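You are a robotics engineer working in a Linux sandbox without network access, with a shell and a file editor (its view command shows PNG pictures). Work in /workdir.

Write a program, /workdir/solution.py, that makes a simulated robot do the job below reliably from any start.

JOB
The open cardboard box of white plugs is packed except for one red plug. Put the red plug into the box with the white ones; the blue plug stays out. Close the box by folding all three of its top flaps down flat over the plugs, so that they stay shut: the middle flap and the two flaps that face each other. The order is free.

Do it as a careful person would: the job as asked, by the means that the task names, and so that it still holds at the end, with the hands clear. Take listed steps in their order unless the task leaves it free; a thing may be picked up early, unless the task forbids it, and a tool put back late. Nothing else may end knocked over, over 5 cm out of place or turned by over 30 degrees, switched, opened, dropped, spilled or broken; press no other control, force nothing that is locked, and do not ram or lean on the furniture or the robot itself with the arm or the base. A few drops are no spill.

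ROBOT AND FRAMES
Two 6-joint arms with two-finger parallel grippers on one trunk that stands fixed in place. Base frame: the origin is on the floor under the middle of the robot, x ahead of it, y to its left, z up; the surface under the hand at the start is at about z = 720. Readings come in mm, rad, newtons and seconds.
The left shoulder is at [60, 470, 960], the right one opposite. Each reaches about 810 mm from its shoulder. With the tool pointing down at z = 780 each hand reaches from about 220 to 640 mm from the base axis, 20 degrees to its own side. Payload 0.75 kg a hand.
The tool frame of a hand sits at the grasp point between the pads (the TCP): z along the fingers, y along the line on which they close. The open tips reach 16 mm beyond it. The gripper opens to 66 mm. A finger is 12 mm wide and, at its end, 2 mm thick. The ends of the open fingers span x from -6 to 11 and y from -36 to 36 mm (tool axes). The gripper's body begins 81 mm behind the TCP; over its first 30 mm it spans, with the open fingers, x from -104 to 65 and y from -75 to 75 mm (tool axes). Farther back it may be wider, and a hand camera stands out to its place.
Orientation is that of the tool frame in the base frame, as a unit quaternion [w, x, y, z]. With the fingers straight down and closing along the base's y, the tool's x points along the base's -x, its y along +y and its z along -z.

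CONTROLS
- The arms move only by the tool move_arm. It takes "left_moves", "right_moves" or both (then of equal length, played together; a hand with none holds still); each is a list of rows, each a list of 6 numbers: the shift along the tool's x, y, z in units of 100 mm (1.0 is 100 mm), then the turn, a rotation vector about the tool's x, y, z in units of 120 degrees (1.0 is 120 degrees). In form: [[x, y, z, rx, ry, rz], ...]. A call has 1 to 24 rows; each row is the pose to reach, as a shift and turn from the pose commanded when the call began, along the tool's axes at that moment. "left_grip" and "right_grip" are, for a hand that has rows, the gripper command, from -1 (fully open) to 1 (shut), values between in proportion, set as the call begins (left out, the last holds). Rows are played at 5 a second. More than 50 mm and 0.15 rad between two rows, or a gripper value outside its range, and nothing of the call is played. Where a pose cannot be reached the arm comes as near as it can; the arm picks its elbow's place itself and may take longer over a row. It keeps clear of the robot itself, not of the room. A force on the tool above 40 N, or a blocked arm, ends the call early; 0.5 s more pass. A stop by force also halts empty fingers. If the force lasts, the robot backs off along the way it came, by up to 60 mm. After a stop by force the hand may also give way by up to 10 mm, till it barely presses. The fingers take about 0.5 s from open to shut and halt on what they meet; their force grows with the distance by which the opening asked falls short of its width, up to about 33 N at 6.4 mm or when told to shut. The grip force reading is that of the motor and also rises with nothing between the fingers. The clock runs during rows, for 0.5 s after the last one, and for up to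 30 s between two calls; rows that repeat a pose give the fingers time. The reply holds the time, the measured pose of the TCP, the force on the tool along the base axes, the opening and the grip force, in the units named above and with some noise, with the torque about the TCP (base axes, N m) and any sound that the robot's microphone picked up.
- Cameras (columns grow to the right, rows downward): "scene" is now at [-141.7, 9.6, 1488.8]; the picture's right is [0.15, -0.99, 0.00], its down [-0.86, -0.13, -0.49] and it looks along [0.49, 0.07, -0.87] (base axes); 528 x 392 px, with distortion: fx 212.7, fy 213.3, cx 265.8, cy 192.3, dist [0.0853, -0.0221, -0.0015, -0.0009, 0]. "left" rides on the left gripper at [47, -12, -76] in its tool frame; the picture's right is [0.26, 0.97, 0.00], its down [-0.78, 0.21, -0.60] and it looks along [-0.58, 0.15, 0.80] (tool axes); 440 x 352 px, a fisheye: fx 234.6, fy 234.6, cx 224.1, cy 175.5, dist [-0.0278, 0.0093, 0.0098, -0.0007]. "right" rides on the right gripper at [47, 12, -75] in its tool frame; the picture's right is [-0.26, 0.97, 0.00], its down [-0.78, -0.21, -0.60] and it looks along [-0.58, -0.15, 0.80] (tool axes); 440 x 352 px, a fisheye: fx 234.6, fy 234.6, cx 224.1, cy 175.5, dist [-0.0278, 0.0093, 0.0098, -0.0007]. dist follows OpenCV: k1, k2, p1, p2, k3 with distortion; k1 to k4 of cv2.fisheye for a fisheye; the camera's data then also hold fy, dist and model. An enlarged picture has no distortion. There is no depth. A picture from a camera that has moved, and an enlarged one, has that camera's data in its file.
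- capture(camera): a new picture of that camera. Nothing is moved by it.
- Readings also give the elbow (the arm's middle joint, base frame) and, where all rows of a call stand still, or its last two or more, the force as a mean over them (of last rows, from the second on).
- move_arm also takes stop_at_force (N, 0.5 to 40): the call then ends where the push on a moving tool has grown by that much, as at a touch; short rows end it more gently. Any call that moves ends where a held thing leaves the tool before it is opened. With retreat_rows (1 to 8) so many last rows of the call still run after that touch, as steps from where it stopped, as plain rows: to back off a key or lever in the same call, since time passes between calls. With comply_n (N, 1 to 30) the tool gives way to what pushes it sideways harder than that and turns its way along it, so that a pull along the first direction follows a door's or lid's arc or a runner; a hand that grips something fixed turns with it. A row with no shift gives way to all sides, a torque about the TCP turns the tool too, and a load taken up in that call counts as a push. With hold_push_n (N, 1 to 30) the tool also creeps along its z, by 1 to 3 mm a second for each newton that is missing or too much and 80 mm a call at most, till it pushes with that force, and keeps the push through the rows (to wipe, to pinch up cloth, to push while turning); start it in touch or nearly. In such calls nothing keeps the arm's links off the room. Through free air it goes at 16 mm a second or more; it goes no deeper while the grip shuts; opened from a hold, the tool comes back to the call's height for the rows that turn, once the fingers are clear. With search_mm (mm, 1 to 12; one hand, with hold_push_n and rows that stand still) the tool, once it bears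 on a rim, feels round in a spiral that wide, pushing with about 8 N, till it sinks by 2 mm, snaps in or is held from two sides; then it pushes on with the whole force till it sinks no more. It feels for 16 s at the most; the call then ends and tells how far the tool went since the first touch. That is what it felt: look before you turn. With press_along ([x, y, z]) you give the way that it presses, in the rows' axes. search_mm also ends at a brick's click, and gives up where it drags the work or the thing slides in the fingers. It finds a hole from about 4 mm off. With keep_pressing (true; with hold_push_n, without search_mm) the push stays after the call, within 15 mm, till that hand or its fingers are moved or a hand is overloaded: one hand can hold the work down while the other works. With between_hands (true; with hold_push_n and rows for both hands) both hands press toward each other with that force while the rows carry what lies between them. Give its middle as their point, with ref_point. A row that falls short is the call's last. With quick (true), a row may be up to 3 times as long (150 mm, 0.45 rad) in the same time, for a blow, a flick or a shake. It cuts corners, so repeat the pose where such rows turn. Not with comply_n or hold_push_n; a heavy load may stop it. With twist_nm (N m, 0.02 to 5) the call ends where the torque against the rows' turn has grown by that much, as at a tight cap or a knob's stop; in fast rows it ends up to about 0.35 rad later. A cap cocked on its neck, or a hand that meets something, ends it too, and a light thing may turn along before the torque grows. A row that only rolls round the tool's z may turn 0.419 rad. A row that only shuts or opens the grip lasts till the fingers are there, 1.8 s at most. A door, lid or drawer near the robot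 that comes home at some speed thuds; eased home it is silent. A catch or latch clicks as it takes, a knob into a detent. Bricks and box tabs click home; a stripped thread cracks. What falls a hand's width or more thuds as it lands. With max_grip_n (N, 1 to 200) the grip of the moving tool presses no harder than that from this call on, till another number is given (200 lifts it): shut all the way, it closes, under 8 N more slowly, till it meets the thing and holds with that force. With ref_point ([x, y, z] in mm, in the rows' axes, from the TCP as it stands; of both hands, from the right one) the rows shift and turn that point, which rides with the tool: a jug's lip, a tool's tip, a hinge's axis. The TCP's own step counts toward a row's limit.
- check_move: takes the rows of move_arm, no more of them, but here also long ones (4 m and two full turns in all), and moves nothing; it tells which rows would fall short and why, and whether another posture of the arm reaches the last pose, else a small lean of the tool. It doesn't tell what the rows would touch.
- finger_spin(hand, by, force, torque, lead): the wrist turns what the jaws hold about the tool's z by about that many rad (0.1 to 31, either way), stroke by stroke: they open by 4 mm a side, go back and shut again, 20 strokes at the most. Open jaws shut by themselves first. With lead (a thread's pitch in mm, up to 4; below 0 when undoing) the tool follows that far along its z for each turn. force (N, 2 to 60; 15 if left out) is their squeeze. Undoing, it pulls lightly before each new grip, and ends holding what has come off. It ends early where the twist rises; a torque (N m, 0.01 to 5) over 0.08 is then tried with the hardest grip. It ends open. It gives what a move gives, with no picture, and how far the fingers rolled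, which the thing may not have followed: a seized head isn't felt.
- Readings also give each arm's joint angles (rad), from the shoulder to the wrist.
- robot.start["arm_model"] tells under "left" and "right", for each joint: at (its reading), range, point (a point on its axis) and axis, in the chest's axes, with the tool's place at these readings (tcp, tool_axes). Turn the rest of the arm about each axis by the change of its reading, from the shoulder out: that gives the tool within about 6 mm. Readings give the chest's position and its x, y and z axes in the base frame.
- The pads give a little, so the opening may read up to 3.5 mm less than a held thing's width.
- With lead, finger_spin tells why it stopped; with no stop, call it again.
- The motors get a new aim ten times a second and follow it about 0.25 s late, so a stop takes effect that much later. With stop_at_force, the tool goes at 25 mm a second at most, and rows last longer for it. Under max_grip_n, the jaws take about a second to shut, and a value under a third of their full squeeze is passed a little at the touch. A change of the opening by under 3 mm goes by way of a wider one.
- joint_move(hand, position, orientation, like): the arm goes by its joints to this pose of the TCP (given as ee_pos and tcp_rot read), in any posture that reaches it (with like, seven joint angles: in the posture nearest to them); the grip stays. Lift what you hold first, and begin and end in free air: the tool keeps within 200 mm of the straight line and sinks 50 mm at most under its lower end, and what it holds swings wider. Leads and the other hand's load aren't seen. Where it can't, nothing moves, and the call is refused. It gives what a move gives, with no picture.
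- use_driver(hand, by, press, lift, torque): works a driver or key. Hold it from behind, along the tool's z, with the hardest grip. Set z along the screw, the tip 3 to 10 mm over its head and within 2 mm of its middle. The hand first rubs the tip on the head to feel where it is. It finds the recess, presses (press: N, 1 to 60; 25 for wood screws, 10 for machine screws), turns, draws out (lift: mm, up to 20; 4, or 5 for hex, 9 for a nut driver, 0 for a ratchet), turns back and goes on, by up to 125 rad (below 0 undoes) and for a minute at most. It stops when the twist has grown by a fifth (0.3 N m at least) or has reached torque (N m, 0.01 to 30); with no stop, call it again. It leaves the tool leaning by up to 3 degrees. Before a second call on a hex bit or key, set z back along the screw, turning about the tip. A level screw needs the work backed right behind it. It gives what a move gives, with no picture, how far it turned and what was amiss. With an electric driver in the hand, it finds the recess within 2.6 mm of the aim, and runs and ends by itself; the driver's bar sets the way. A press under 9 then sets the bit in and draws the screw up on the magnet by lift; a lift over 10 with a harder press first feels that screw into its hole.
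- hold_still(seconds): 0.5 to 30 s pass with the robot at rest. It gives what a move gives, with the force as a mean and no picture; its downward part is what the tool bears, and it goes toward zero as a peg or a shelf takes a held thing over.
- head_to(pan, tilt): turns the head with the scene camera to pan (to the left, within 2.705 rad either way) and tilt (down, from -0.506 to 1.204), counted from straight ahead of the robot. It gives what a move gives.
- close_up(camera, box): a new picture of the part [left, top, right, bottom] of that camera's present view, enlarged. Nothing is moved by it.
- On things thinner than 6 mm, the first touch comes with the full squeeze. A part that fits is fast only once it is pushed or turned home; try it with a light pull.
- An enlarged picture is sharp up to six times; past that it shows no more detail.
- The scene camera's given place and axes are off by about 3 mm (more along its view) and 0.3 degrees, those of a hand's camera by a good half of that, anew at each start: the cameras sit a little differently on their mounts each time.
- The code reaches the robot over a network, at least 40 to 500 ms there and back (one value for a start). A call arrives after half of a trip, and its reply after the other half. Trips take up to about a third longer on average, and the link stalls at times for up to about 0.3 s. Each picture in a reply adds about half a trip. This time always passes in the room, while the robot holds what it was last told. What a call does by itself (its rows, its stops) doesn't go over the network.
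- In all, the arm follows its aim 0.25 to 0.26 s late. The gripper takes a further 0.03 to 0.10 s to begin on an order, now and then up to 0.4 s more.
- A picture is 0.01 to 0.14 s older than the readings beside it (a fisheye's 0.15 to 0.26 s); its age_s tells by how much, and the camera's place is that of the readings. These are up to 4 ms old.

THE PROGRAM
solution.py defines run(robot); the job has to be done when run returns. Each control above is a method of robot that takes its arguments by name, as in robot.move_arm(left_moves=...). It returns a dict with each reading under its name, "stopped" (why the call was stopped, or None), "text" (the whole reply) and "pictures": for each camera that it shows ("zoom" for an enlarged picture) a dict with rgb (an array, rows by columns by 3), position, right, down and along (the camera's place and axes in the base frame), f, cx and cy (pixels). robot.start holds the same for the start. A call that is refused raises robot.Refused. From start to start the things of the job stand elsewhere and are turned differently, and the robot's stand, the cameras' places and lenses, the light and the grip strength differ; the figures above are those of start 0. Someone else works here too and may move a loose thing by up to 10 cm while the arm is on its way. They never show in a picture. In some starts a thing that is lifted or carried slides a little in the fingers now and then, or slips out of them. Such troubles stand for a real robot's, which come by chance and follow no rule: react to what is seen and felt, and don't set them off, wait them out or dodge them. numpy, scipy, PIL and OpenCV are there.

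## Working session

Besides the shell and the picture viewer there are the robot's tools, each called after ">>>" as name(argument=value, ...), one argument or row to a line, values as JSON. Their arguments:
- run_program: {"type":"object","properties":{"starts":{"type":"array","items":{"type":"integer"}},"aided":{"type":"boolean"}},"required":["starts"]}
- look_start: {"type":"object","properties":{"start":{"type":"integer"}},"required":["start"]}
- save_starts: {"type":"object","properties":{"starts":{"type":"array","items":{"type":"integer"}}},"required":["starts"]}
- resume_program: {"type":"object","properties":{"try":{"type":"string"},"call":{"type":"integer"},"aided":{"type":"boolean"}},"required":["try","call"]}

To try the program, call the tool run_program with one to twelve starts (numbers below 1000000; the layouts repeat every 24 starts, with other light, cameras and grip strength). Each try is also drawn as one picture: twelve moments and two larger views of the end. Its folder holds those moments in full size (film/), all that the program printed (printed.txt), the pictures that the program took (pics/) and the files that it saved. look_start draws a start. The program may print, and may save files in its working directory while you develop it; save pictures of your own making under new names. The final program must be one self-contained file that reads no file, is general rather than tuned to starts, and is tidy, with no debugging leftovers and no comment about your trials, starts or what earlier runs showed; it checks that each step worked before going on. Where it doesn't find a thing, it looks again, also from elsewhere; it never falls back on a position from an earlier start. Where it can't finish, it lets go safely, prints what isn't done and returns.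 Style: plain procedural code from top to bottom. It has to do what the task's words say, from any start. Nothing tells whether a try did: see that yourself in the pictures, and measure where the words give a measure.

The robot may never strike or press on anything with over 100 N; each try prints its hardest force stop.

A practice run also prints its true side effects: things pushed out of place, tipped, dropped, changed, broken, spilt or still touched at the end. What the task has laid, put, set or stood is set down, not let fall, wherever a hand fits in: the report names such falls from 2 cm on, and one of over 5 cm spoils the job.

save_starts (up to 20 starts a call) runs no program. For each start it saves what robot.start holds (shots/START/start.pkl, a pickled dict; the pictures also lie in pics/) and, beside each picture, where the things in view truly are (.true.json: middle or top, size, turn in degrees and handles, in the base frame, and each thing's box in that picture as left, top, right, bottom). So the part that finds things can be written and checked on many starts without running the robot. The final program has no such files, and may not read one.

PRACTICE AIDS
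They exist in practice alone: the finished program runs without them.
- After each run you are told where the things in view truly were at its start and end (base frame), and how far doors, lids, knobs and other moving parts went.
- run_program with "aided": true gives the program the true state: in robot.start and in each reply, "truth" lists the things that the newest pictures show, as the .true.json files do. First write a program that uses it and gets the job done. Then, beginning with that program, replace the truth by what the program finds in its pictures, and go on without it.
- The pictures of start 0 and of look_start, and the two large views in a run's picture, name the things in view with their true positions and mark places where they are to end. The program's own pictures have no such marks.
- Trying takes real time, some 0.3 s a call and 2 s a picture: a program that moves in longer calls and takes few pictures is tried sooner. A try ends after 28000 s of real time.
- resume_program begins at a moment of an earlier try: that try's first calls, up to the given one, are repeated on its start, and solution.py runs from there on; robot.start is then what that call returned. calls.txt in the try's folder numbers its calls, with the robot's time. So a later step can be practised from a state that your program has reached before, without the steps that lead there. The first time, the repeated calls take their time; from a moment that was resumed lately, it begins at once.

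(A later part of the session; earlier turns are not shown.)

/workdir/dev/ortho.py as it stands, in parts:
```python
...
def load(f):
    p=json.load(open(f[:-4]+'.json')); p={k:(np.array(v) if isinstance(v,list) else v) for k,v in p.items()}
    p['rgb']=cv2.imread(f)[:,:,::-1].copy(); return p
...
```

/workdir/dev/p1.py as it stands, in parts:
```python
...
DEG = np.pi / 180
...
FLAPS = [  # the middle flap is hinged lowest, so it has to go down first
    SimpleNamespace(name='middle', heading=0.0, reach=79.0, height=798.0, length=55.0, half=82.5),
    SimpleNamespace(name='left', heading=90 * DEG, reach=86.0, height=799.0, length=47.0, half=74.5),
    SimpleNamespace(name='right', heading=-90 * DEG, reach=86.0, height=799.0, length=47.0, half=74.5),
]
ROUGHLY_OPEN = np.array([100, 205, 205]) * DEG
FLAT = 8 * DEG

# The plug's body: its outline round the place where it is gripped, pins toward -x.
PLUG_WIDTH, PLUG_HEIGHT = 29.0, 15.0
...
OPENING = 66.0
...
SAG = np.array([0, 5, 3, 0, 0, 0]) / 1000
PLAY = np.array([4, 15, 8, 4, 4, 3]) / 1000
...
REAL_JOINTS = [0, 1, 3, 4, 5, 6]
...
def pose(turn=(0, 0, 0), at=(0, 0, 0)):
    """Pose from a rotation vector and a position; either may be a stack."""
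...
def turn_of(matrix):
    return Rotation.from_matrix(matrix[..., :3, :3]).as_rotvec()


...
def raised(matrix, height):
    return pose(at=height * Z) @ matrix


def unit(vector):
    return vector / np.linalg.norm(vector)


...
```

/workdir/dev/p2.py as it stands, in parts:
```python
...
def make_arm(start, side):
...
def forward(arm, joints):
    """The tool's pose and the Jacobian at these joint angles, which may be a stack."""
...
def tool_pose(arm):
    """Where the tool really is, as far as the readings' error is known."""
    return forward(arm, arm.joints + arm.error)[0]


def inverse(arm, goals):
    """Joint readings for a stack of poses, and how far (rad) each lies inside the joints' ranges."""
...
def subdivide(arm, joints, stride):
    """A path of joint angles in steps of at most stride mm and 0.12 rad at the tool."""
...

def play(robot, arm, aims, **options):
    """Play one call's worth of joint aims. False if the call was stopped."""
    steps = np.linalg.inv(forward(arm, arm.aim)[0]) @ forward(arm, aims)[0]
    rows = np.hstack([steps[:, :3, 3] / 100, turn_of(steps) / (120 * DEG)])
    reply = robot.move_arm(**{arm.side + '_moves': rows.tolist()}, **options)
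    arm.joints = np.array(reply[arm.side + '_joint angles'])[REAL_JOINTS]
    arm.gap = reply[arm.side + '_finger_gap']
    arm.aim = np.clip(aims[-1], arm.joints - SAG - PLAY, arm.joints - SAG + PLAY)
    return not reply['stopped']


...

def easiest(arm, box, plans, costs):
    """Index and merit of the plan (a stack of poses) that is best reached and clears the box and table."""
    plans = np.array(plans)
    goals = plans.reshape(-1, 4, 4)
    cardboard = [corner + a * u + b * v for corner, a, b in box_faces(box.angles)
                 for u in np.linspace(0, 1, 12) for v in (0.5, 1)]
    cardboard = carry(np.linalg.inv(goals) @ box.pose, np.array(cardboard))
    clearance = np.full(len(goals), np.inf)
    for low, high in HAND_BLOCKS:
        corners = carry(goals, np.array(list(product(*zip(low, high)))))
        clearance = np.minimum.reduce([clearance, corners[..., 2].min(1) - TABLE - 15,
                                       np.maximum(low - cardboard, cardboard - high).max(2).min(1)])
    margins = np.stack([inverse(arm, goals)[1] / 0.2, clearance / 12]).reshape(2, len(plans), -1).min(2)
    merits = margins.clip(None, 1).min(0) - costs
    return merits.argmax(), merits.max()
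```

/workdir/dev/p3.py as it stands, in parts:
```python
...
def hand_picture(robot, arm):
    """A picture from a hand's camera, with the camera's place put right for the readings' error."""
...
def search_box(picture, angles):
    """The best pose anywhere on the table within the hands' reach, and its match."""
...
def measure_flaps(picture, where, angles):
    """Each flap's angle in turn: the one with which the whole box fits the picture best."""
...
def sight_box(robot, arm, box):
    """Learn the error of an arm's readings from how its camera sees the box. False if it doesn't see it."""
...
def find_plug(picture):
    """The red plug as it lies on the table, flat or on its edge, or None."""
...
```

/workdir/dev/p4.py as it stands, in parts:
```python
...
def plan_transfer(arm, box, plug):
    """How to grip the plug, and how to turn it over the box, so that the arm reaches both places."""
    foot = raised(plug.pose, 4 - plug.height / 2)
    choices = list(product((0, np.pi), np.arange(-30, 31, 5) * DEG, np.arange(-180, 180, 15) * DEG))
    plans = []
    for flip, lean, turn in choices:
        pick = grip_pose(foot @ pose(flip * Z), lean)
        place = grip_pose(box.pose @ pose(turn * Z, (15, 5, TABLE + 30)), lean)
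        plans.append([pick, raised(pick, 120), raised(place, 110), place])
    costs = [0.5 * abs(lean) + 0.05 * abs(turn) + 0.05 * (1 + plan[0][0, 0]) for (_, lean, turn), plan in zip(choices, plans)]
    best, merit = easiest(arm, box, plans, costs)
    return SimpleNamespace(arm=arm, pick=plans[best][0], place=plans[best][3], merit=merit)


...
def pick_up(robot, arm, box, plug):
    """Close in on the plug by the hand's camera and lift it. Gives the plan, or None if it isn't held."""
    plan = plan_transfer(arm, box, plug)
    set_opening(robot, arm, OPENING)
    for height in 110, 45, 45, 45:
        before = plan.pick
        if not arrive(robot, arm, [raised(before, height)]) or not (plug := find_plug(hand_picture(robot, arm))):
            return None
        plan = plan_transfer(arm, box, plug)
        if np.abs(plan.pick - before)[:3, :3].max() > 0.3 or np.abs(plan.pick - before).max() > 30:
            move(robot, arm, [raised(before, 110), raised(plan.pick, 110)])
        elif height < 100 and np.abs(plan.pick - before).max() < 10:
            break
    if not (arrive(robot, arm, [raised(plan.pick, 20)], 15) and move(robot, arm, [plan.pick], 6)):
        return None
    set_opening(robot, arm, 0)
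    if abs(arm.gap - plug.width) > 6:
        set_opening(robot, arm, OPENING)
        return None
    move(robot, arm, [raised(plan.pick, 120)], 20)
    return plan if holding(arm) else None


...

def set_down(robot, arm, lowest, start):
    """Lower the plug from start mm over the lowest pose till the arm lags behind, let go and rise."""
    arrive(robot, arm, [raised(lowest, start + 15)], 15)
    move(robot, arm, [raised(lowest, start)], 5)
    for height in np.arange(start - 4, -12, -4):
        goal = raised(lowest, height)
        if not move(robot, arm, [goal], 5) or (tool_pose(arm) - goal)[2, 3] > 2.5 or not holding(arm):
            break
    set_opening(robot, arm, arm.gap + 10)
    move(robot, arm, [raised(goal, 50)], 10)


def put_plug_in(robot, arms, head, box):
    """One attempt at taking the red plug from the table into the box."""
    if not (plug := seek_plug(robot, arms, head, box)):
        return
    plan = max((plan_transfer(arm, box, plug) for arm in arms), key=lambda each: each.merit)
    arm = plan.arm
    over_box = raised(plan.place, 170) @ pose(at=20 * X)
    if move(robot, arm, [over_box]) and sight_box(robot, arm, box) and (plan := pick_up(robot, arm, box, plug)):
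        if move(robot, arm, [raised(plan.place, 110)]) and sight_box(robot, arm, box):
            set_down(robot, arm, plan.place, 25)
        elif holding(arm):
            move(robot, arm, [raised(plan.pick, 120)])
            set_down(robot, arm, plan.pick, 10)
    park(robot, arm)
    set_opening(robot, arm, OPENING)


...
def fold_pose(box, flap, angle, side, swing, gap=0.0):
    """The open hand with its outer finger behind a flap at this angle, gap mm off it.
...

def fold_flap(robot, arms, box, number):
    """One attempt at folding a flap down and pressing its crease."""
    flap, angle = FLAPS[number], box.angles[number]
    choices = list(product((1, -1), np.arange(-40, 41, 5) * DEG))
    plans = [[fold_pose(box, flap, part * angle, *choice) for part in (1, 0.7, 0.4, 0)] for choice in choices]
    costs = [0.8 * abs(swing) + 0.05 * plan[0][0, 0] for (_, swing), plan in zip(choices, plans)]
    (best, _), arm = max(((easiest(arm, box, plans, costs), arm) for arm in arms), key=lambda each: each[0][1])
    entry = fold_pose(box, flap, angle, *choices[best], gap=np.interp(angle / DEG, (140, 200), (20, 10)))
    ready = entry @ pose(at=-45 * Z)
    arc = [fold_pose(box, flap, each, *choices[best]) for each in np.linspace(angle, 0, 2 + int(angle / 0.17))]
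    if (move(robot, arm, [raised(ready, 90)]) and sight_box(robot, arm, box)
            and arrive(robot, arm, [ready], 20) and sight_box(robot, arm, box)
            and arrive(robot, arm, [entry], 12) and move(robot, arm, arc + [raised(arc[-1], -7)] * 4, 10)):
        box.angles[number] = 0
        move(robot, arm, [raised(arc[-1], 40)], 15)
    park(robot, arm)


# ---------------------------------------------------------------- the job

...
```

```bash
cd /workdir; cat > dev/wrap.py <<'E'


# ======== development wrapper ========
import pickle, copy, time
np.set_printoptions(precision=1, suppress=True, linewidth=220)
_S = dict(truth={}, r=None, n=0, log=[], pic=None)
class _Robot:
    def __init__(s, r): s.r = r; s.start = r.start; s.Refused = r.Refused; _note(r.start)
    def __getattr__(s, name):
        def call(**k):
            r = getattr(s.r, name)(**k); _S['n'] += 1; _note(r)
            if r.get('stopped') or any('reach' in key for key in r): print('   !!', _S['n'], name, r.get('stopped'), [key for key in r if 'reach' in key])
            return r
        return call
def _note(r):
    if 'left_ee_pos' in r: _S['r'] = r
    if r.get('pictures'): _S['pic'] = list(r['pictures'].values())[-1]
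    for t in r.get('truth') or []:
        if t['name'] != 'white plug': _S['truth'][t['name']] = t
def _tr():
    T = _S['truth']
    if 'cardboard box' not in T: return ''
    b = T['cardboard box']; r = T.get('red plug', {})
    return 'TRUE box %s %.0f flaps %s red %s y%s t%s' % (b['centre'][:2], b['yaw'] + 90, [T.get(n + ' box flap', {}).get('now') for n in ('back', 'left', 'right')], r.get('centre'), r.get('yaw'), r.get('tilt'))
def _slim(p): return {k: v for k, v in p.items() if k not in ('card', 'edge_distances')}
def _wrap(name, after):
    f = globals()[name]
    def g(*a, **k):
        before = copy.deepcopy([x for x in a if isinstance(x, SimpleNamespace) and not hasattr(x, 'view')])
        out = f(*a, **k); after(out, before, *a, **k); return out
    globals()[name] = g
def _p(*a): print('[%d t%.0f]' % (_S['n'], _S['r']['time']), *a)
def _a(out, before, *a, **k): _S['match'] = out[2]; _S.setdefault('matches', []).append(round(out[2], 2))
_wrap('fit_box', _a)
def _a(out, before, robot, head, box):
    _p('LOOK', out, 'match %.2f' % _S['match'], *([box.pose[:2, 3], '%.1f' % (turn_of(box.pose)[2] / DEG), box.angles / DEG] if box.pose is not None else []), _tr())
    _S['log'].append(dict(kind='look', n=_S['n'], pic=_slim(head.close), before=before, box=copy.deepcopy(box), truth=copy.deepcopy(_S['truth'])))
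_wrap('look_at_box', _a)
def _a(out, before, robot, arm, box):
    _p('SIGHT', arm.side, out, np.array(_S['matches'][-4:]) * 100, 'err', arm.error / DEG, 'tip moved', (tool_pose(arm) - tool_pose(SimpleNamespace(**{**vars(arm), 'error': before[0].error})))[:3, 3], 'total', (tool_pose(arm) - forward(arm, arm.joints)[0])[:3, 3])
    _S['log'].append(dict(kind='sight', n=_S['n'], pic=_slim(_S['pic']), before=before, arm=copy.deepcopy(arm), truth=copy.deepcopy(_S['truth'])))
_wrap('sight_box', _a)
def _a(out, before, picture):
    _p('PLUG', *([out.pose[:3, 3], '%.0f' % (turn_of(out.pose)[2] / DEG), 'h', out.height, 'match %.2f' % out.match] if out else ['none']), _tr().split('red')[-1])
    _S['log'].append(dict(kind='plug', n=_S['n'], pic=_slim(picture), plug=out, truth=copy.deepcopy(_S['truth'])))
_wrap('find_plug', _a)
def _a(out, before, robot, arm, goals, stride=40, **k):
    t = tool_pose(arm)
    _p('   move', arm.side, out, 'to', goals[-1][:3, 3], 'miss', (t - goals[-1])[:3, 3], turn_of(t @ np.linalg.inv(goals[-1])) / DEG, 'F', _S['r'][arm.side + '_contact_force'], 'gap', arm.gap, _tr() if stride < 16 else '')
_wrap('move', _a)
_wrap('set_opening', lambda out, before, robot, arm, width: _p('   grip', round(width), 'gap', arm.gap, _tr().split('red')[-1]))
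_wrap('plug_in_box', lambda out, before, *a: _p('INBOX', out))
_run = run
def run(robot):
    try: _run(_Robot(robot))
    finally: pickle.dump(_S['log'], open('log.pkl', 'wb'))
E
cat > dev/build.sh <<'E'
#!/bin/bash
cd /workdir; cat dev/p1.py dev/p2.py dev/p3.py dev/p4.py > dev/sol.py
if [ "$1" = final ]; then cp dev/sol.py solution.py; else cat dev/sol.py dev/wrap.py $1 > solution.py; fi
python3 -m py_compile solution.py
E
chmod +x dev/build.sh; dev/build.sh
cat > dev/o2.py <<'E'
import sys,pickle,time
sys.path.insert(0,'dev')
from sol import *
np.set_printoptions(precision=1,suppress=True,linewidth=200)
for s in (0,7,18):
    am,cp,ca,L=pickle.load(open(f'runs/007_start{s}/log.pkl','rb'))
    st={'arm_model':am,'chest position':cp,'chest axes':ca}; arms={h:make_arm(st,h) for h in('left','right')}
    for e in L:
        if e['kind']!='pic' or e['tag']=='wide':continue
        t=time.time();pic=e['pic']
        if e['tag']=='box':
            b=[x for x in e['truth'] if x['name']=='cardboard box'][0]
            w,m=search_box(pic,ROUGHLY_OPEN);t1=time.time();a=measure_flaps(pic,w,np.zeros(3))
            print(s,w[:2,3],turn_of(w)[2]/DEG,m,a/DEG,b['centre'],b['yaw']+90,t1-t,time.time()-t1)
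            box=SimpleNamespace(pose=w,angles=a);continue
        arm=arms[e['cam']];arm.joints=np.array(e['r'][e['cam']+'_joint angles'])[REAL_JOINTS]
        rob=SimpleNamespace(capture=lambda camera:{'pictures':{camera:pic}})
        if e['tag']=='plug':
            p=find_plug(hand_picture(rob,arm));print('plug',p.pose[:3,3],turn_of(p.pose)[2]/DEG,p.match,p.height,[x['centre'] for x in e['truth'] if x['name']=='red plug'],time.time()-t)
        else: print(e['cam'],e['tag'],sight_box(rob,arm,box),arm.error/DEG,time.time()-t)
E
python3 dev/o2.py
```

```text
0 [346.1  59.7] -19.48812905862129 0.45874155290558233 [103. 201. 212.] [348.0, 59.0, 759.0] -19.0 2.385401487350464 0.2641730308532715
right over True [ 1.3  0.3 -0.1 -4.2 -0.5 -1.6] 1.7875926494598389
right tilt True [ 2.   0.8 -1.  -4.9 -0.1 -1.6] 1.4241397380828857
right tilt2 True [ 2.2  0.5 -1.  -4.9 -0.6 -1.4] 1.444488763809204
plug [ 467.  -175.5  727.5] 0.0 0.9094510469722694 15.0 [[460.0, -180.0, 727.0]] 0.030756711959838867
left over True [ 0.4  0.6 -1.1 -2.4  2.1  1.3] 1.7664859294891357
left tilt True [ 0.3  0.7 -1.  -2.2  1.8  1.6] 1.3777401447296143
left tilt2 True [ 0.2  0.5 -0.8 -2.1  1.6  1.9] 1.368542194366455
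7 [284.5  87.5] -0.5368984438267955 0.4243480323718585 [103. 204. 208.] [283.0, 87.0, 759.0] -1.0 2.3718183040618896 0.23746132850646973
right over True [ 0.1  0.3  0.1 -1.6  0.3 -1.3] 1.8001537322998047
right tilt True [ 0.1  1.3 -1.3 -1.7  0.5 -1.1] 1.435837984085083
right tilt2 True [ 0.1  0.4 -0.9 -2.1 -0.  -0.8] 1.504957675933838
plug [ 424.5 -127.6  727.5] 0.0 0.9097262667443214 15.0 [[410.0, -130.0, 727.0]] 0.02829599380493164
left over True [-2.7 -1.  -0.3  6.1  2.8 -0.5] 1.8467273712158203
left tilt True [-3.5 -1.1  0.3  6.4  1.6 -1.1] 1.49418306350708
left tilt2 True [-3.8 -1.6  0.5  6.   1.6 -1.5] 1.3722810745239258
18 [387.3  25.8] 23.908112832675712 0.5405763339898134 [102. 203. 211.] [385.0, 24.0, 759.0] 24.0 2.326085090637207 0.22740840911865234
right over True [ 1.9  1.3  1.  -6.4  1.3 -2. ] 1.6892499923706055
right tilt True [ 2.3  4.2 -5.8 -6.3  3.8 -2. ] 1.4098191261291504
right tilt2 True [ 2.1  2.1 -4.4 -7.1  2.6 -1.3] 1.3993480205535889
plug [ 529.8 -176.   727.5] -4.297183463481174 0.8443305573350416 15.0 [[510.0, -180.0, 727.0]] 0.0266573429107666
left over True [-1.2 -0.5  0.5  2.3 -1.  -0.6] 1.6806201934814453
left tilt True [-1.2 -0.6  0.6  1.4 -1.8 -1.2] 1.415830135345459
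left tilt2 True [-1.4 -0.8  0.9  1.6 -1.9 -1.1] 1.4519221782684326
```

>>> run_program(
  starts=[0],
  aided=true,
)

```text
start 0: the program ran to its end; ended at 92 s after 52 calls; force stops 0; side effects: none; picture: runs/008_start0/film.png
truly, at the start (base frame, mm): red plug middle [460.0, -180.0, 727.0], turned -90.0 degrees; cardboard box middle [348.0, 59.0, 759.0], turned -109.0 degrees; back box flap middle [427.0, 31.0, 824.0], turned to 100.0 degrees (shut 0.0, open 100.0); left box flap middle [381.0, 161.0, 790.0], turned to 204.3 degrees (shut 0.0, open 204.0); right box flap middle [311.0, -40.0, 787.0], turned to 212.3 degrees (shut 0.0, open 212.0); white plug middle [290.0, 4.0, 766.0], turned 89.0 degrees; white plug middle [311.0, 24.0, 756.0], turned 3.0 degrees; white plug middle [337.0, 26.0, 748.0], turned 85.0 degrees; white plug middle [346.0, -11.0, 731.0], turned -109.0 degrees; white plug middle [279.0, 37.0, 756.0], turned -180.0 degrees; white plug middle [369.0, 51.0, 746.0], turned 143.0 degrees; white plug middle [299.0, 107.0, 761.0], turned 152.0 degrees; white plug middle [306.0, 18.0, 731.0], turned -14.0 degrees; white plug middle [274.0, 30.0, 731.0], turned 163.0 degrees; white plug middle [350.0, 111.0, 760.0], turned 81.0 degrees; white plug middle [314.0, 71.0, 750.0], turned -25.0 degrees
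truly, at the end (base frame, mm): red plug middle [352.0, 55.0, 763.0], turned -85.0 degrees; cardboard box middle [348.0, 59.0, 759.0], turned -109.0 degrees; back box flap middle [427.0, 31.0, 824.0], turned to 100.0 degrees (shut 0.0, open 100.0); left box flap middle [381.0, 162.0, 790.0], turned to 204.4 degrees (shut 0.0, open 204.0); right box flap middle [311.0, -40.0, 787.0], turned to 212.3 degrees (shut 0.0, open 212.0); pliers handle middle [447.0, 444.0, 810.0], turned to 0.0 degrees (shut 0.0, open 36.0); steel pliers middle [452.0, 432.0, 809.0], turned -90.0 degrees; blue plug middle [380.0, -250.0, 727.0], turned -90.0 degrees; insulating tape roll middle [514.0, 471.0, 814.0], turned -70.0 degrees; glass cup middle [566.0, 439.0, 839.0], turned -90.0 degrees; black screwdriver middle [466.0, 520.0, 814.0], turned 95.0 degrees; white plug middle [350.0, 111.0, 760.0], turned 80.0 degrees; white plug middle [329.0, 126.0, 746.0], turned 116.0 degrees; white plug middle [299.0, 107.0, 761.0], turned 152.0 degrees; stripped cord end middle [519.0, 283.0, 727.0], turned 48.0 degrees; white plug middle [317.0, 126.0, 731.0], turned 167.0 degrees
truly, parts that move: back box flap turns from 0 (shut) to 100 (open) degrees: 100 at the start, 100 to 100 on the way, 100 at the end; left box flap turns from 0 (shut) to 204 (open) degrees: 204.3 at the start, 204.3 to 204.4 on the way, 204.4 at the end; right box flap turns from 0 (shut) to 212 (open) degrees: 212.3 at the start, 212.3 to 212.3 on the way, 212.3 at the end; pliers handle turns from 0 (shut) to 36 (open) degrees: 0 at the start, 0 to 0 on the way, 0 at the end
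t False to [440.7  42.3 989.9] miss [-109.7  268.1   49.6] [ -9.5 -19.6 -71.7] F [-11.1, 7.0, -9.3] gap 66.1 
[41 t74]    move left True to [ 330.  310. 1040.] miss [ 0.4 -1.   0.1] [ 0.1 -0.1 -0.3] F [13.1, -6.3, 6.1] gap 66.1 
[42 t74] LOOK True match 0.58 [346.3  61.2] -19.1 [104. 203. 208.] TRUE box [348.0, 59.0] -19 flaps [100.0, 204.4, 212.3] red [352.0, 55.0, 763.0] y-85.0 t91
[42 t74]    move left False to [440.7  42.3 989.9] miss [-110.3  266.7   50.2] [ -9.4 -19.8 -72. ] F [13.1, -6.3, 6.1] gap 66.1 
[43 t77]    move left True to [ 330.  310. 1040.] miss [-0.8 -0.7 -0.2] [-0.1  0.1 -0.1] F [11.7, -8.2, 3.1] gap 66.1 
[44 t77] LOOK True match 0.58 [346.3  61.2] -19.1 [104. 203. 208.] TRUE box [348.0, 59.0] -19 flaps [100.0, 204.4, 212.3] red [352.0, 55.0, 763.0] y-85.0 t91
[44 t77]    move left False to [440.7  42.4 989.9] miss [-111.5  266.9   49.9] [ -9.7 -19.8 -71.7] F [11.7, -8.2, 3.1] gap 66.1 
[45 t81]    move left True to [ 330.  310. 1040.] miss [0.2 2.  0.4] [ 0.  -0.   0.2] F [-5.2, 3.0, -8.6] gap 66.1 
[46 t81] LOOK True match 0.58 [346.3  61.2] -19.1 [104. 203. 208.] TRUE box [348.0, 59.0] -19 flaps [100.0, 204.4, 212.3] red [352.0, 55.0, 763.0] y-85.0 t91
[46 t81]    move left False to [440.7  42.3 989.9] miss [-110.5  269.7   50.6] [ -9.4 -19.8 -71.5] F [-5.2, 3.0, -8.6] gap 66.1 
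[47 t84]    move left True to [ 330.  310. 1040.] miss [ 1.  -1.1 -0.5] [-0.1 -0.2 -0.2] F [-6.4, 4.6, -2.3] gap 66.1 
[48 t84] LOOK True match 0.58 [346.3  61.2] -19.1 [104. 203. 208.] TRUE box [348.0, 59.0] -19 flaps [100.0, 204.4, 212.3] red [352.0, 55.0, 763.0] y-85.0 t91
[48 t84]    move left False to [440.7  42.3 989.9] miss [-109.7  266.6   49.6] [ -9.5 -20.  -71.9] F [-6.4, 4.6, -2.3] gap 66.1 
[49 t88]    move left True to [ 330.  310. 1040.] miss [ 2.  -0.3  0.1] [-0.4 -0.2  0.2] F [5.7, -4.8, 1.6] gap 66.1 
[50 t88] LOOK True match 0.58 [346.3  61.2] -19.1 [104. 203. 208.] TRUE box [348.0, 59.0] -19 flaps [100.0, 204.4, 212.3] red [352.0, 55.0, 763.0] y-85.0 t91
[50 t88]    move left False to [440.7  42.3 989.9] miss [-108.7  267.4   50.2] [ -9.7 -20.2 -71.4] F [5.7, -4.8, 1.6] gap 66.1 
[51 t91]    move left True to [ 330.  310. 1040.] miss [ 0.1  0.6 -0.8] [ 0.1 -0.   0.3] F [13.3, -6.8, 3.5] gap 66.1 
[52 t91] LOOK True match 0.58 [346.3  61.2] -19.1 [104. 203. 208.] TRUE box [348.0, 59.0] -19 flaps [100.0, 204.4, 212.3] red [352.0, 55.0, 763.0] y-85.0 t91
Not done: the red plug is in the box, but these flaps are not flat: middle, left, right
```

```bash
cd /workdir; head -45 runs/008_start0/printed.txt | cut -c1-230
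```

```text
[1 t2]    move left True to [ 330.  310. 1040.] miss [-0.9  0.6  2.3] [-0.7  0.1 -0. ] F [12.3, -8.4, 6.7] gap 66.1 
[2 t5]    move right True to [ 330. -320. 1040.] miss [ 0.1 -3.1  1.3] [ 0.5 -0.1 -0.1] F [13.2, 7.6, 5.8] gap 66.1 
[6 t6] LOOK True match 0.58 [346.3  60.8] -19.2 [104. 203. 209.] TRUE box [348.0, 59.0] -19 flaps [100.0, 204.3, 212.3] red [460.0, -180.0, 727.0] y-90.0 t90
[6 t6] INBOX False
[7 t6] PLUG [ 466.1 -181.7  727.5] -1 h 15.0 match 0.79  [460.0, -180.0, 727.0] y-90.0 t90
[8 t16]    move right True to [340.6  56.4 929. ] miss [0.7 1.6 0.4] [-0.1 -0.6  0.1] F [-11.2, -28.9, -5.0] gap 66.1 
[9 t16] SIGHT right True [49. 49. 49. 49.] err [ 1.3  0.9 -2.  -4.3 -0.2 -2.7] tip moved [3.1 7.6 7.1] total [3.1 7.6 7.1]
[10 t20]    grip 66 gap 66.1  [460.0, -180.0, 727.0] y-90.0 t90
[11 t23]    move right True to [ 462.9 -181.6  849.9] miss [-0.1  1.6 -3.6] [ 0.4  0.4 -0.2] F [14.3, 13.6, -4.0] gap 66.1 
[12 t24]    move right True to [ 462.9 -181.6  849.9] miss [ 0.1 -0.7 -1.1] [-0.1  0.3  0. ] F [10.2, 8.1, -7.5] gap 66.1 
[13 t24] PLUG [ 474.1 -177.6  727.5] 0 h 15.0 match 0.89  [460.0, -180.0, 727.0] y-90.0 t90
[14 t26]    move right True to [ 471.  -177.6  784.9] miss [1.5 1.  5. ] [ 0.4 -0.6 -0.1] F [-11.0, -7.6, 5.0] gap 66.1 
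[15 t28]    move right True to [ 471.  -177.6  784.9] miss [0.6 0.2 0.1] [-0.  -0.1 -0.2] F [-13.1, -8.8, 3.3] gap 66.1 
[16 t28] PLUG [ 473.2 -178.9  727.5] 0 h 15.0 match 0.86  [460.0, -180.0, 727.0] y-90.0 t90
[17 t30]    move right True to [ 470.1 -178.9  759.9] miss [ 1.3 -0.1 -0.1] [ 0.1 -0.3  0.3] F [3.6, 2.9, 5.4] gap 66.1 TRUE box [348.0, 59.0] -19 flaps [100.0, 204.3, 212.3] red [460.0, -180.0, 727.0] y-90.0 t90
[18 t32]    move right True to [ 470.1 -178.9  739.9] miss [2.6 1.6 1.4] [ 0.2 -0.5  0.3] F [-6.3, -4.7, 6.3] gap 66.1 TRUE box [348.0, 59.0] -19 flaps [100.0, 204.3, 212.3] red [460.0, -180.0, 727.0] y-90.0 t90
[19 t34]    grip 0 gap 26.9  [460.0, -177.0, 728.0] y-89.0 t90
[20 t36]    move right True to [ 470.1 -178.9  859.9] miss [-0.  -0.2 -4.1] [-0.1  0.3 -0.2] F [-2.4, -1.2, -9.3] gap 26.9 
[21 t38]    move right True to [359.   60.  875.9] miss [0.4 0.2 2.5] [ 0.  -0.7  0.3] F [-12.0, -27.7, -2.6] gap 26.9 
[22 t38] SIGHT right True [38. 38. 38. 38.] err [ 1.8  1.8 -3.6 -4.9  1.2 -2.5] tip moved [-1.9  2.2  0. ] total [ 1.7 10.4  5.7]
[23 t43]    move right True to [359.   60.  805.9] miss [ 0.5 -0.3  0.4] [ 0.3 -0.1 -0. ] F [2.7, 6.9, 5.1] gap 26.9 TRUE box [348.0, 59.0] -19 flaps [100.0, 204.3, 212.3] red [352.0, 56.0, 794.0] y-79.0 t90
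[24 t44]    move right True to [359.   60.  790.9] miss [-1.   0.4 -2.2] [-0.1 -0.2  0.1] F [-9.6, -19.7, 3.5] gap 26.9 TRUE box [348.0, 59.0] -19 flaps [100.0, 204.3, 212.3] red [351.0, 57.0, 776.0] y-79.0 t90
[25 t46]    move right True to [359.   60.  786.9] miss [ 0.2  2.  -0.3] [ 0.4 -0.2  0.2] F [-6.4, -11.4, 5.1] gap 26.9 TRUE box [348.0, 59.0] -19 flaps [100.0, 204.3, 212.3] red [352.0, 58.0, 774.0] y-79.0 t90
[26 t47]    move right True to [359.   60.  782.9] miss [ 0.4 -0.9 -1.3] [-0.1  0.1 -0.2] F [1.1, 3.6, 4.1] gap 26.9 TRUE box [348.0, 59.0] -19 flaps [100.0, 204.3, 212.3] red [352.0, 55.0, 769.0] y-80.0 t91
[27 t48]    move right True to [359.   60.  778.9] miss [-1.2 -0.6 -2.5] [-0.2  0.2  0.1] F [3.4, 6.5, 4.5] gap 26.9 TRUE box [348.0, 59.0] -19 flaps [100.0, 204.3, 212.3] red [351.0, 56.0, 765.0] y-79.0 t91
[28 t50]    move right True to [359.   60.  774.9] miss [ 1.  -0.6 -0.4] [-0.2 -0.1  0. ] F [-11.5, -22.6, 4.8] gap 26.9 TRUE box [348.0, 59.0] -19 flaps [100.0, 204.3, 212.3] red [352.0, 56.0, 762.0] y-79.0 t90
[29 t51]    move right True to [359.   60.  770.9] miss [0.5 1.7 2.2] [ 0.4 -0.3 -0. ] F [4.0, 5.8, 6.5] gap 26.9 TRUE box [348.0, 59.0] -19 flaps [100.0, 204.3, 212.3] red [352.0, 58.0, 762.0] y-79.0 t90
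[30 t52]    move right True to [359.   60.  766.9] miss [1.3 2.7 6.7] [ 0.7 -0.6  0.5] F [1.0, 6.6, 12.6] gap 26.9 TRUE box [348.0, 59.0] -19 flaps [100.0, 204.4, 212.3] red [353.0, 59.0, 761.0] y-79.0 t90
[31 t54]    grip 37 gap 36.7  [354.0, 61.0, 763.0] y-81.0 t95
[32 t56]    move right True to [359.   60.  816.9] miss [ -3.2  -4.8 -21. ] [-1.5  1.3 -0.4] F [-1.3, -2.8, -8.6] gap 36.7 TRUE box [348.0, 59.0] -19 flaps [100.0, 204.4, 212.3] red [352.0, 55.0, 763.0] y-85.0 t91
[33 t58]    move right True to [355.8  55.1 909. ] miss [-0.6 -0.5  1.5] [0.3 0.3 0.2] F [-1.3, -3.1, -8.4] gap 36.7 
[34 t62]    move right True to [ 330. -320. 1040.] miss [-2.7 -3.2  3.2] [ 1.9 -0.4 -0. ] F [12.2, 6.8, 3.2] gap 36.7 
[35 t63]    grip 66 gap 65.8  [352.0, 55.0, 763.0] y-85.0 t91
[36 t63] LOOK True match 0.58 [346.3  61.2] -19.1 [104. 203. 208.] TRUE box [348.0, 59.0] -19 flaps [100.0, 204.4, 212.3] red [352.0, 55.0, 763.0] y-85.0 t91
[36 t63] INBOX True
[36 t63]    move left False to [440.7  42.3 989.9] miss [-111.7  268.3   52.4] [-10.2 -20.1 -71.6] F [1.3, -0.9, 0.5] gap 66.1 
[37 t67]    move left True to [ 330.  310. 1040.] miss [-1.   0.9  0.2] [-0.3 -0.1  0.2] F [-4.6, 2.6, -0.1] gap 66.1 
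[38 t67] LOOK True match 0.58 [346.3  61.2] -19.1 [104. 203. 208.] TRUE box [348.0, 59.0] -19 flaps [100.0, 204.4, 212.3] red [352.0, 55.0, 763.0] y-85.0 t91
[38 t67]    move left False to [440.7  42.3 989.9] miss [-111.7  268.5   50.3] [ -9.6 -20.1 -71.5] F [-4.6, 2.6, -0.1] gap 66.1 
[39 t70]    move left True to [ 330.  310. 1040.] miss [ 1.   0.4 -0.6] [ 0.1  0.1 -0. ] F [-11.1, 7.0, -9.3] gap 66.1 
[40 t70] LOOK True match 0.58 [346.3  61.2] -19.1 [104. 203. 208.] TRUE box [348.0, 59.0] -19 flaps [100.0, 204.4, 212.3] red [352.0, 55.0, 763.0] y-85.0 t91
[40 t70]    move left False to [440.7  42.3 989.9] miss [-109.7  268.1   49.6] [ -9.5 -19.6 -71.7] F [-11.1, 7.0, -9.3] gap 66.1 
[41 t74]    move left True to [ 330.  310. 1040.] miss [ 0.4 -1.   0.1] [ 0.1 -0.1 -0.3] F [13.1, -6.3, 6.1] gap 66.1 
[42 t74] LOOK True match 0.58 [346.3  61.2] -19.1 [104. 203. 208.] TRUE box [348.0, 59.0] -19 flaps [100.0, 204.4, 212.3] red [352.0, 55.0, 763.0] y-85.0 t91
[42 t74]    move left False to [440.7  42.3 989.9] miss [-110.3  266.7   50.2] [ -9.4 -19.8 -72. ] F [13.1, -6.3, 6.1] gap 66.1 
```

```bash
cd /workdir; python3 - <<'E'
import re
s=open('dev/p2.py').read()
a=s.index('def play(');b=s.index('def easiest(')
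s=s[:a]+'''def route(arm, goals, stride):
    """Joint aims that take the tool through these poses, each ahead by its friction. None if out of reach."""
    joints, room = inverse(arm, np.array(goals))
    if room.min() < -0.1:
        return None
    path = subdivide(arm, np.vstack([arm.joints, joints]), stride)
    aims, lead = [arm.aim], np.clip(arm.aim + SAG - arm.joints, -PLAY, PLAY)
    for before, now in zip(path, path[1:]):
        lead = np.clip(lead + 8 * (now - before), -PLAY, PLAY)
        aims.append(now + lead - SAG)
    return subdivide(arm, np.array(aims), 47)[1:]


def play(robot, arm, aims, **options):
    """Send joint aims as rows of move_arm and let the arm settle. False if it was stopped."""
    for part in np.array_split(np.vstack([aims, aims[-1]]), len(aims) // 24 + 1):
        steps = np.linalg.inv(forward(arm, arm.aim)[0]) @ forward(arm, part)[0]
        rows = np.hstack([steps[:, :3, 3] / 100, turn_of(steps) / (120 * DEG)])
        reply = robot.move_arm(**{arm.side + '_moves': rows.tolist()}, **options)
        arm.joints = np.array(reply[arm.side + '_joint angles'])[REAL_JOINTS]
        arm.gap = reply[arm.side + '_finger_gap']
        arm.aim = arm.joints if reply['stopped'] else part[-1]
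        if reply['stopped']:
            return False
    return True


def move(robot, arm, goals, stride=40):
    aims = route(arm, goals, stride)
    return aims is not None and play(robot, arm, aims)


def arrive(robot, arm, goals, stride=40, within=3):
    """Move through free air, and correct what the soft joints leave undone at the end."""
    for _ in range(3):
        if not move(robot, arm, goals, stride):
            return False
        arm.aim = np.clip(arm.aim, arm.joints - SAG - PLAY, arm.joints - SAG + PLAY)
        goals = goals[-1:]
        if np.linalg.norm((tool_pose(arm) - goals[0])[:3, 3]) < within:
            break
    return True


def touch_down(robot, arm, expected, above, below):
    """Come down in small steps, from above to below an expected pose, till the arm lags behind its aim."""
    if not (arrive(robot, arm, [raised(expected, above + 12)], 15) and move(robot, arm, [raised(expected, above)], 6)):
        return False
    aims = route(arm, [raised(expected, -below)], 3)
    lags = []
    for aim in [] if aims is None else aims:
        lags.append((forward(arm, arm.joints)[0] - forward(arm, arm.aim)[0])[2, 3])
        if lags[-1] > min(lags[-3:]) + 2.5 or not play(robot, arm, aim[None]):
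            return True
    return False


def set_opening(robot, arm, width):
    play(robot, arm, np.array([arm.aim] * 2), **{arm.side + '_grip': 1 - 2 * width / OPENING})


def park(robot, arm):
    """Rise, and wait high up at the side, out of the head camera's view of the table."""
    here = tool_pose(arm)
    if here[2, 3] < CLEAR_HEIGHT - 20:
        move(robot, arm, [aloft(here)], 25)
    arrive(robot, arm, [pose(np.pi * Y, (330, 310 if arm.side == 'left' else -320, 1040))], within=30)


'''+s[b:]
open('dev/p2.py','w').write(s)
s=open('dev/p1.py').read()
s=s.replace('''def unit(''','''def aloft(matrix):
    return raised(matrix, max(CLEAR_HEIGHT - matrix[2, 3], 0))


def unit(''').replace("FLAT = 8 * DEG\n","FLAT = 8 * DEG\nCLEAR_HEIGHT = 915.0  # a hand this high passes over an upright flap\n")
open('dev/p1.py','w').write(s)
s=open('dev/p4.py').read()
s=s.replace("plans.append([pick, raised(pick, 120), raised(place, 110), place])","plans.append([pick, aloft(pick), aloft(place), place])")
s=s.replace('''    if not (arrive(robot, arm, [raised(plan.pick, 20)], 15) and move(robot, arm, [plan.pick], 6)):
        return None
''','''    if not touch_down(robot, arm, plan.pick, 8, 22):
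        return None
''')
a=s.index('def set_down(');b=s.index('def put_plug_in(')
s=s[:a]+'''def set_down(robot, arm, expected):
    """Lower the plug till it rests on something, let go and rise."""
    touch_down(robot, arm, expected, 22, 32)
    here = tool_pose(arm)
    set_opening(robot, arm, arm.gap + 10)
    move(robot, arm, [raised(here, 40)], 10)


'''+s[b:]
s=s.replace("set_down(robot, arm, plan.place, 25)","set_down(robot, arm, plan.place)").replace("set_down(robot, arm, plan.pick, 10)","set_down(robot, arm, plan.pick)")
s=s.replace("over_box = raised(plan.place, 170) @ pose(at=20 * X)\n    if move(robot, arm, [over_box])","if arrive(robot, arm, [aloft(plan.place)], within=30)").replace("    if if ","    if ")
a=s.index('def fold_flap(');b=s.index('# ---------------------------------------------------------------- the job')
s=s[:a]+'''def fold_path(box, number, side, swing, count):
    """The poses for folding a flap: high over it, just before it, behind it, and count along its arc."""
    flap, angle = FLAPS[number], box.angles[number]
    entry = fold_pose(box, flap, angle, side, swing, gap=np.interp(angle / DEG, (140, 200), (20, 10)))
    ready = entry @ pose(at=-45 * Z)
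    arc = [fold_pose(box, flap, each, side, swing) for each in np.linspace(angle, 0, count)]
    return [aloft(ready), ready, entry, *arc]


def fold_flap(robot, arms, box, number):
    """One attempt at folding a flap down and pressing its crease."""
    choices = list(product((1, -1), np.arange(-40, 41, 5) * DEG))
    plans = [fold_path(box, number, *choice, 4) for choice in choices]
    costs = [0.8 * abs(swing) + 0.05 * plan[0][0, 0] for (_, swing), plan in zip(choices, plans)]
    (best, _), arm = max(((easiest(arm, box, plans, costs), arm) for arm in arms), key=lambda each: each[0][1])
    high, ready, entry, *arc = fold_path(box, number, *choices[best], 2 + int(box.angles[number] / (10 * DEG)))
    if (arrive(robot, arm, [high], within=30) and sight_box(robot, arm, box)
            and arrive(robot, arm, [ready], 20) and sight_box(robot, arm, box)
            and arrive(robot, arm, [entry], 12) and move(robot, arm, arc + [raised(arc[-1], -7)] * 4, 10)):
        box.angles[number] = 0
        move(robot, arm, [raised(arc[-1], 40)], 15)
    park(robot, arm)


'''+s[b:]
open('dev/p4.py','w').write(s)
s=open('dev/wrap.py').read()
s=s.replace("_run = run\n","""def _a(out, before, robot, arm, aims, **k):
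    if len(aims) == 1: _p('      step z %.1f lag %.1f' % (tool_pose(arm)[2, 3], (forward(arm, arm.joints)[0] - forward(arm, arm.aim)[0])[2, 3]), tool_pose(arm)[:2, 3], 'F', _S['r'][arm.side + '_contact_force'], _tr().split('red')[-1])
_wrap('play', _a)
_run = run
""").replace("try: _run(_Robot(robot))\n    finally: pickle.dump(_S['log'], open('log.pkl', 'wb'))","""import io, contextlib
    out = io.StringIO()
    try:
        with contextlib.redirect_stdout(out): _run(_Robot(robot))
    finally:
        pickle.dump(_S['log'], open('log.pkl', 'wb')); open('trace.txt', 'w').write(out.getvalue())
        print('\\n'.join(l for l in out.getvalue().splitlines() if l[0] != '['))""")
open('dev/wrap.py','w').write(s)
E
dev/build.sh; grep -n "within=30" dev/p4.py
```

```text
77:    if arrive(robot, arm, [aloft(plan.place)], within=30) and sight_box(robot, arm, box) and (plan := pick_up(robot, arm, box, plug)):
121:    if (arrive(robot, arm, [high], within=30) and sight_box(robot, arm, box)
```

>>> run_program(
  starts=[0],
  aided=true,
)

```text
start 0: the program ran to its end; ended at 171 s after 79 calls; force stops 0; side effects: none; picture: runs/009_start0/film.png
truly, at the start (base frame, mm): red plug middle [460.0, -180.0, 727.0], turned -90.0 degrees; cardboard box middle [348.0, 59.0, 759.0], turned -109.0 degrees; back box flap middle [427.0, 31.0, 824.0], turned to 100.0 degrees (shut 0.0, open 100.0); left box flap middle [381.0, 161.0, 790.0], turned to 204.3 degrees (shut 0.0, open 204.0); right box flap middle [311.0, -40.0, 787.0], turned to 212.3 degrees (shut 0.0, open 212.0); white plug middle [290.0, 4.0, 766.0], turned 89.0 degrees; white plug middle [311.0, 24.0, 756.0], turned 3.0 degrees; white plug middle [337.0, 26.0, 748.0], turned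 85.0 degrees; white plug middle [346.0, -11.0, 731.0], turned -109.0 degrees; white plug middle [279.0, 37.0, 756.0], turned -180.0 degrees; white plug middle [369.0, 51.0, 746.0], turned 143.0 degrees; white plug middle [299.0, 107.0, 761.0], turned 152.0 degrees; white plug middle [306.0, 18.0, 731.0], turned -14.0 degrees; white plug middle [274.0, 30.0, 731.0], turned 163.0 degrees; white plug middle [350.0, 111.0, 760.0], turned 81.0 degrees; white plug middle [314.0, 71.0, 750.0], turned -25.0 degrees
truly, at the end (base frame, mm): red plug middle [358.0, 65.0, 762.0], turned -79.0 degrees; cardboard box middle [349.0, 59.0, 759.0], turned -109.0 degrees; back box flap middle [397.0, 42.0, 797.0], turned to -0.0 degrees (shut 0.0, open 100.0); left box flap middle [367.0, 119.0, 799.0], turned to -0.0 degrees (shut 0.0, open 204.0); right box flap middle [325.0, 1.0, 799.0], turned to -0.0 degrees (shut 0.0, open 212.0); pliers handle middle [447.0, 444.0, 810.0], turned to 0.0 degrees (shut 0.0, open 36.0); steel pliers middle [452.0, 432.0, 809.0], turned -90.0 degrees; blue plug middle [380.0, -250.0, 727.0], turned -90.0 degrees; insulating tape roll middle [514.0, 471.0, 814.0], turned -70.0 degrees; glass cup middle [566.0, 439.0, 839.0], turned -90.0 degrees; black screwdriver middle [466.0, 520.0, 814.0], turned 95.0 degrees; white plug middle [350.0, 111.0, 760.0], turned 81.0 degrees; white plug middle [329.0, 126.0, 746.0], turned 116.0 degrees; white plug middle [300.0, 107.0, 761.0], turned 152.0 degrees; white plug middle [317.0, 126.0, 731.0], turned 167.0 degrees; stripped cord end middle [519.0, 283.0, 727.0], turned 48.0 degrees
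truly, parts that move: back box flap turns from 0 (shut) to 100 (open) degrees: 100 at the start, -0 to 100 on the way, -0 at the end; left box flap turns from 0 (shut) to 204 (open) degrees: 204.3 at the start, -0 to 204.4 on the way, -0 at the end; right box flap turns from 0 (shut) to 212 (open) degrees: 212.3 at the start, -0 to 212.4 on the way, -0 at the end; pliers handle turns from 0 (shut) to 36 (open) degrees: 0 at the start, 0 to 0 on the way, 0 at the end
Done: the red plug is in the box and all three flaps lie flat.
```

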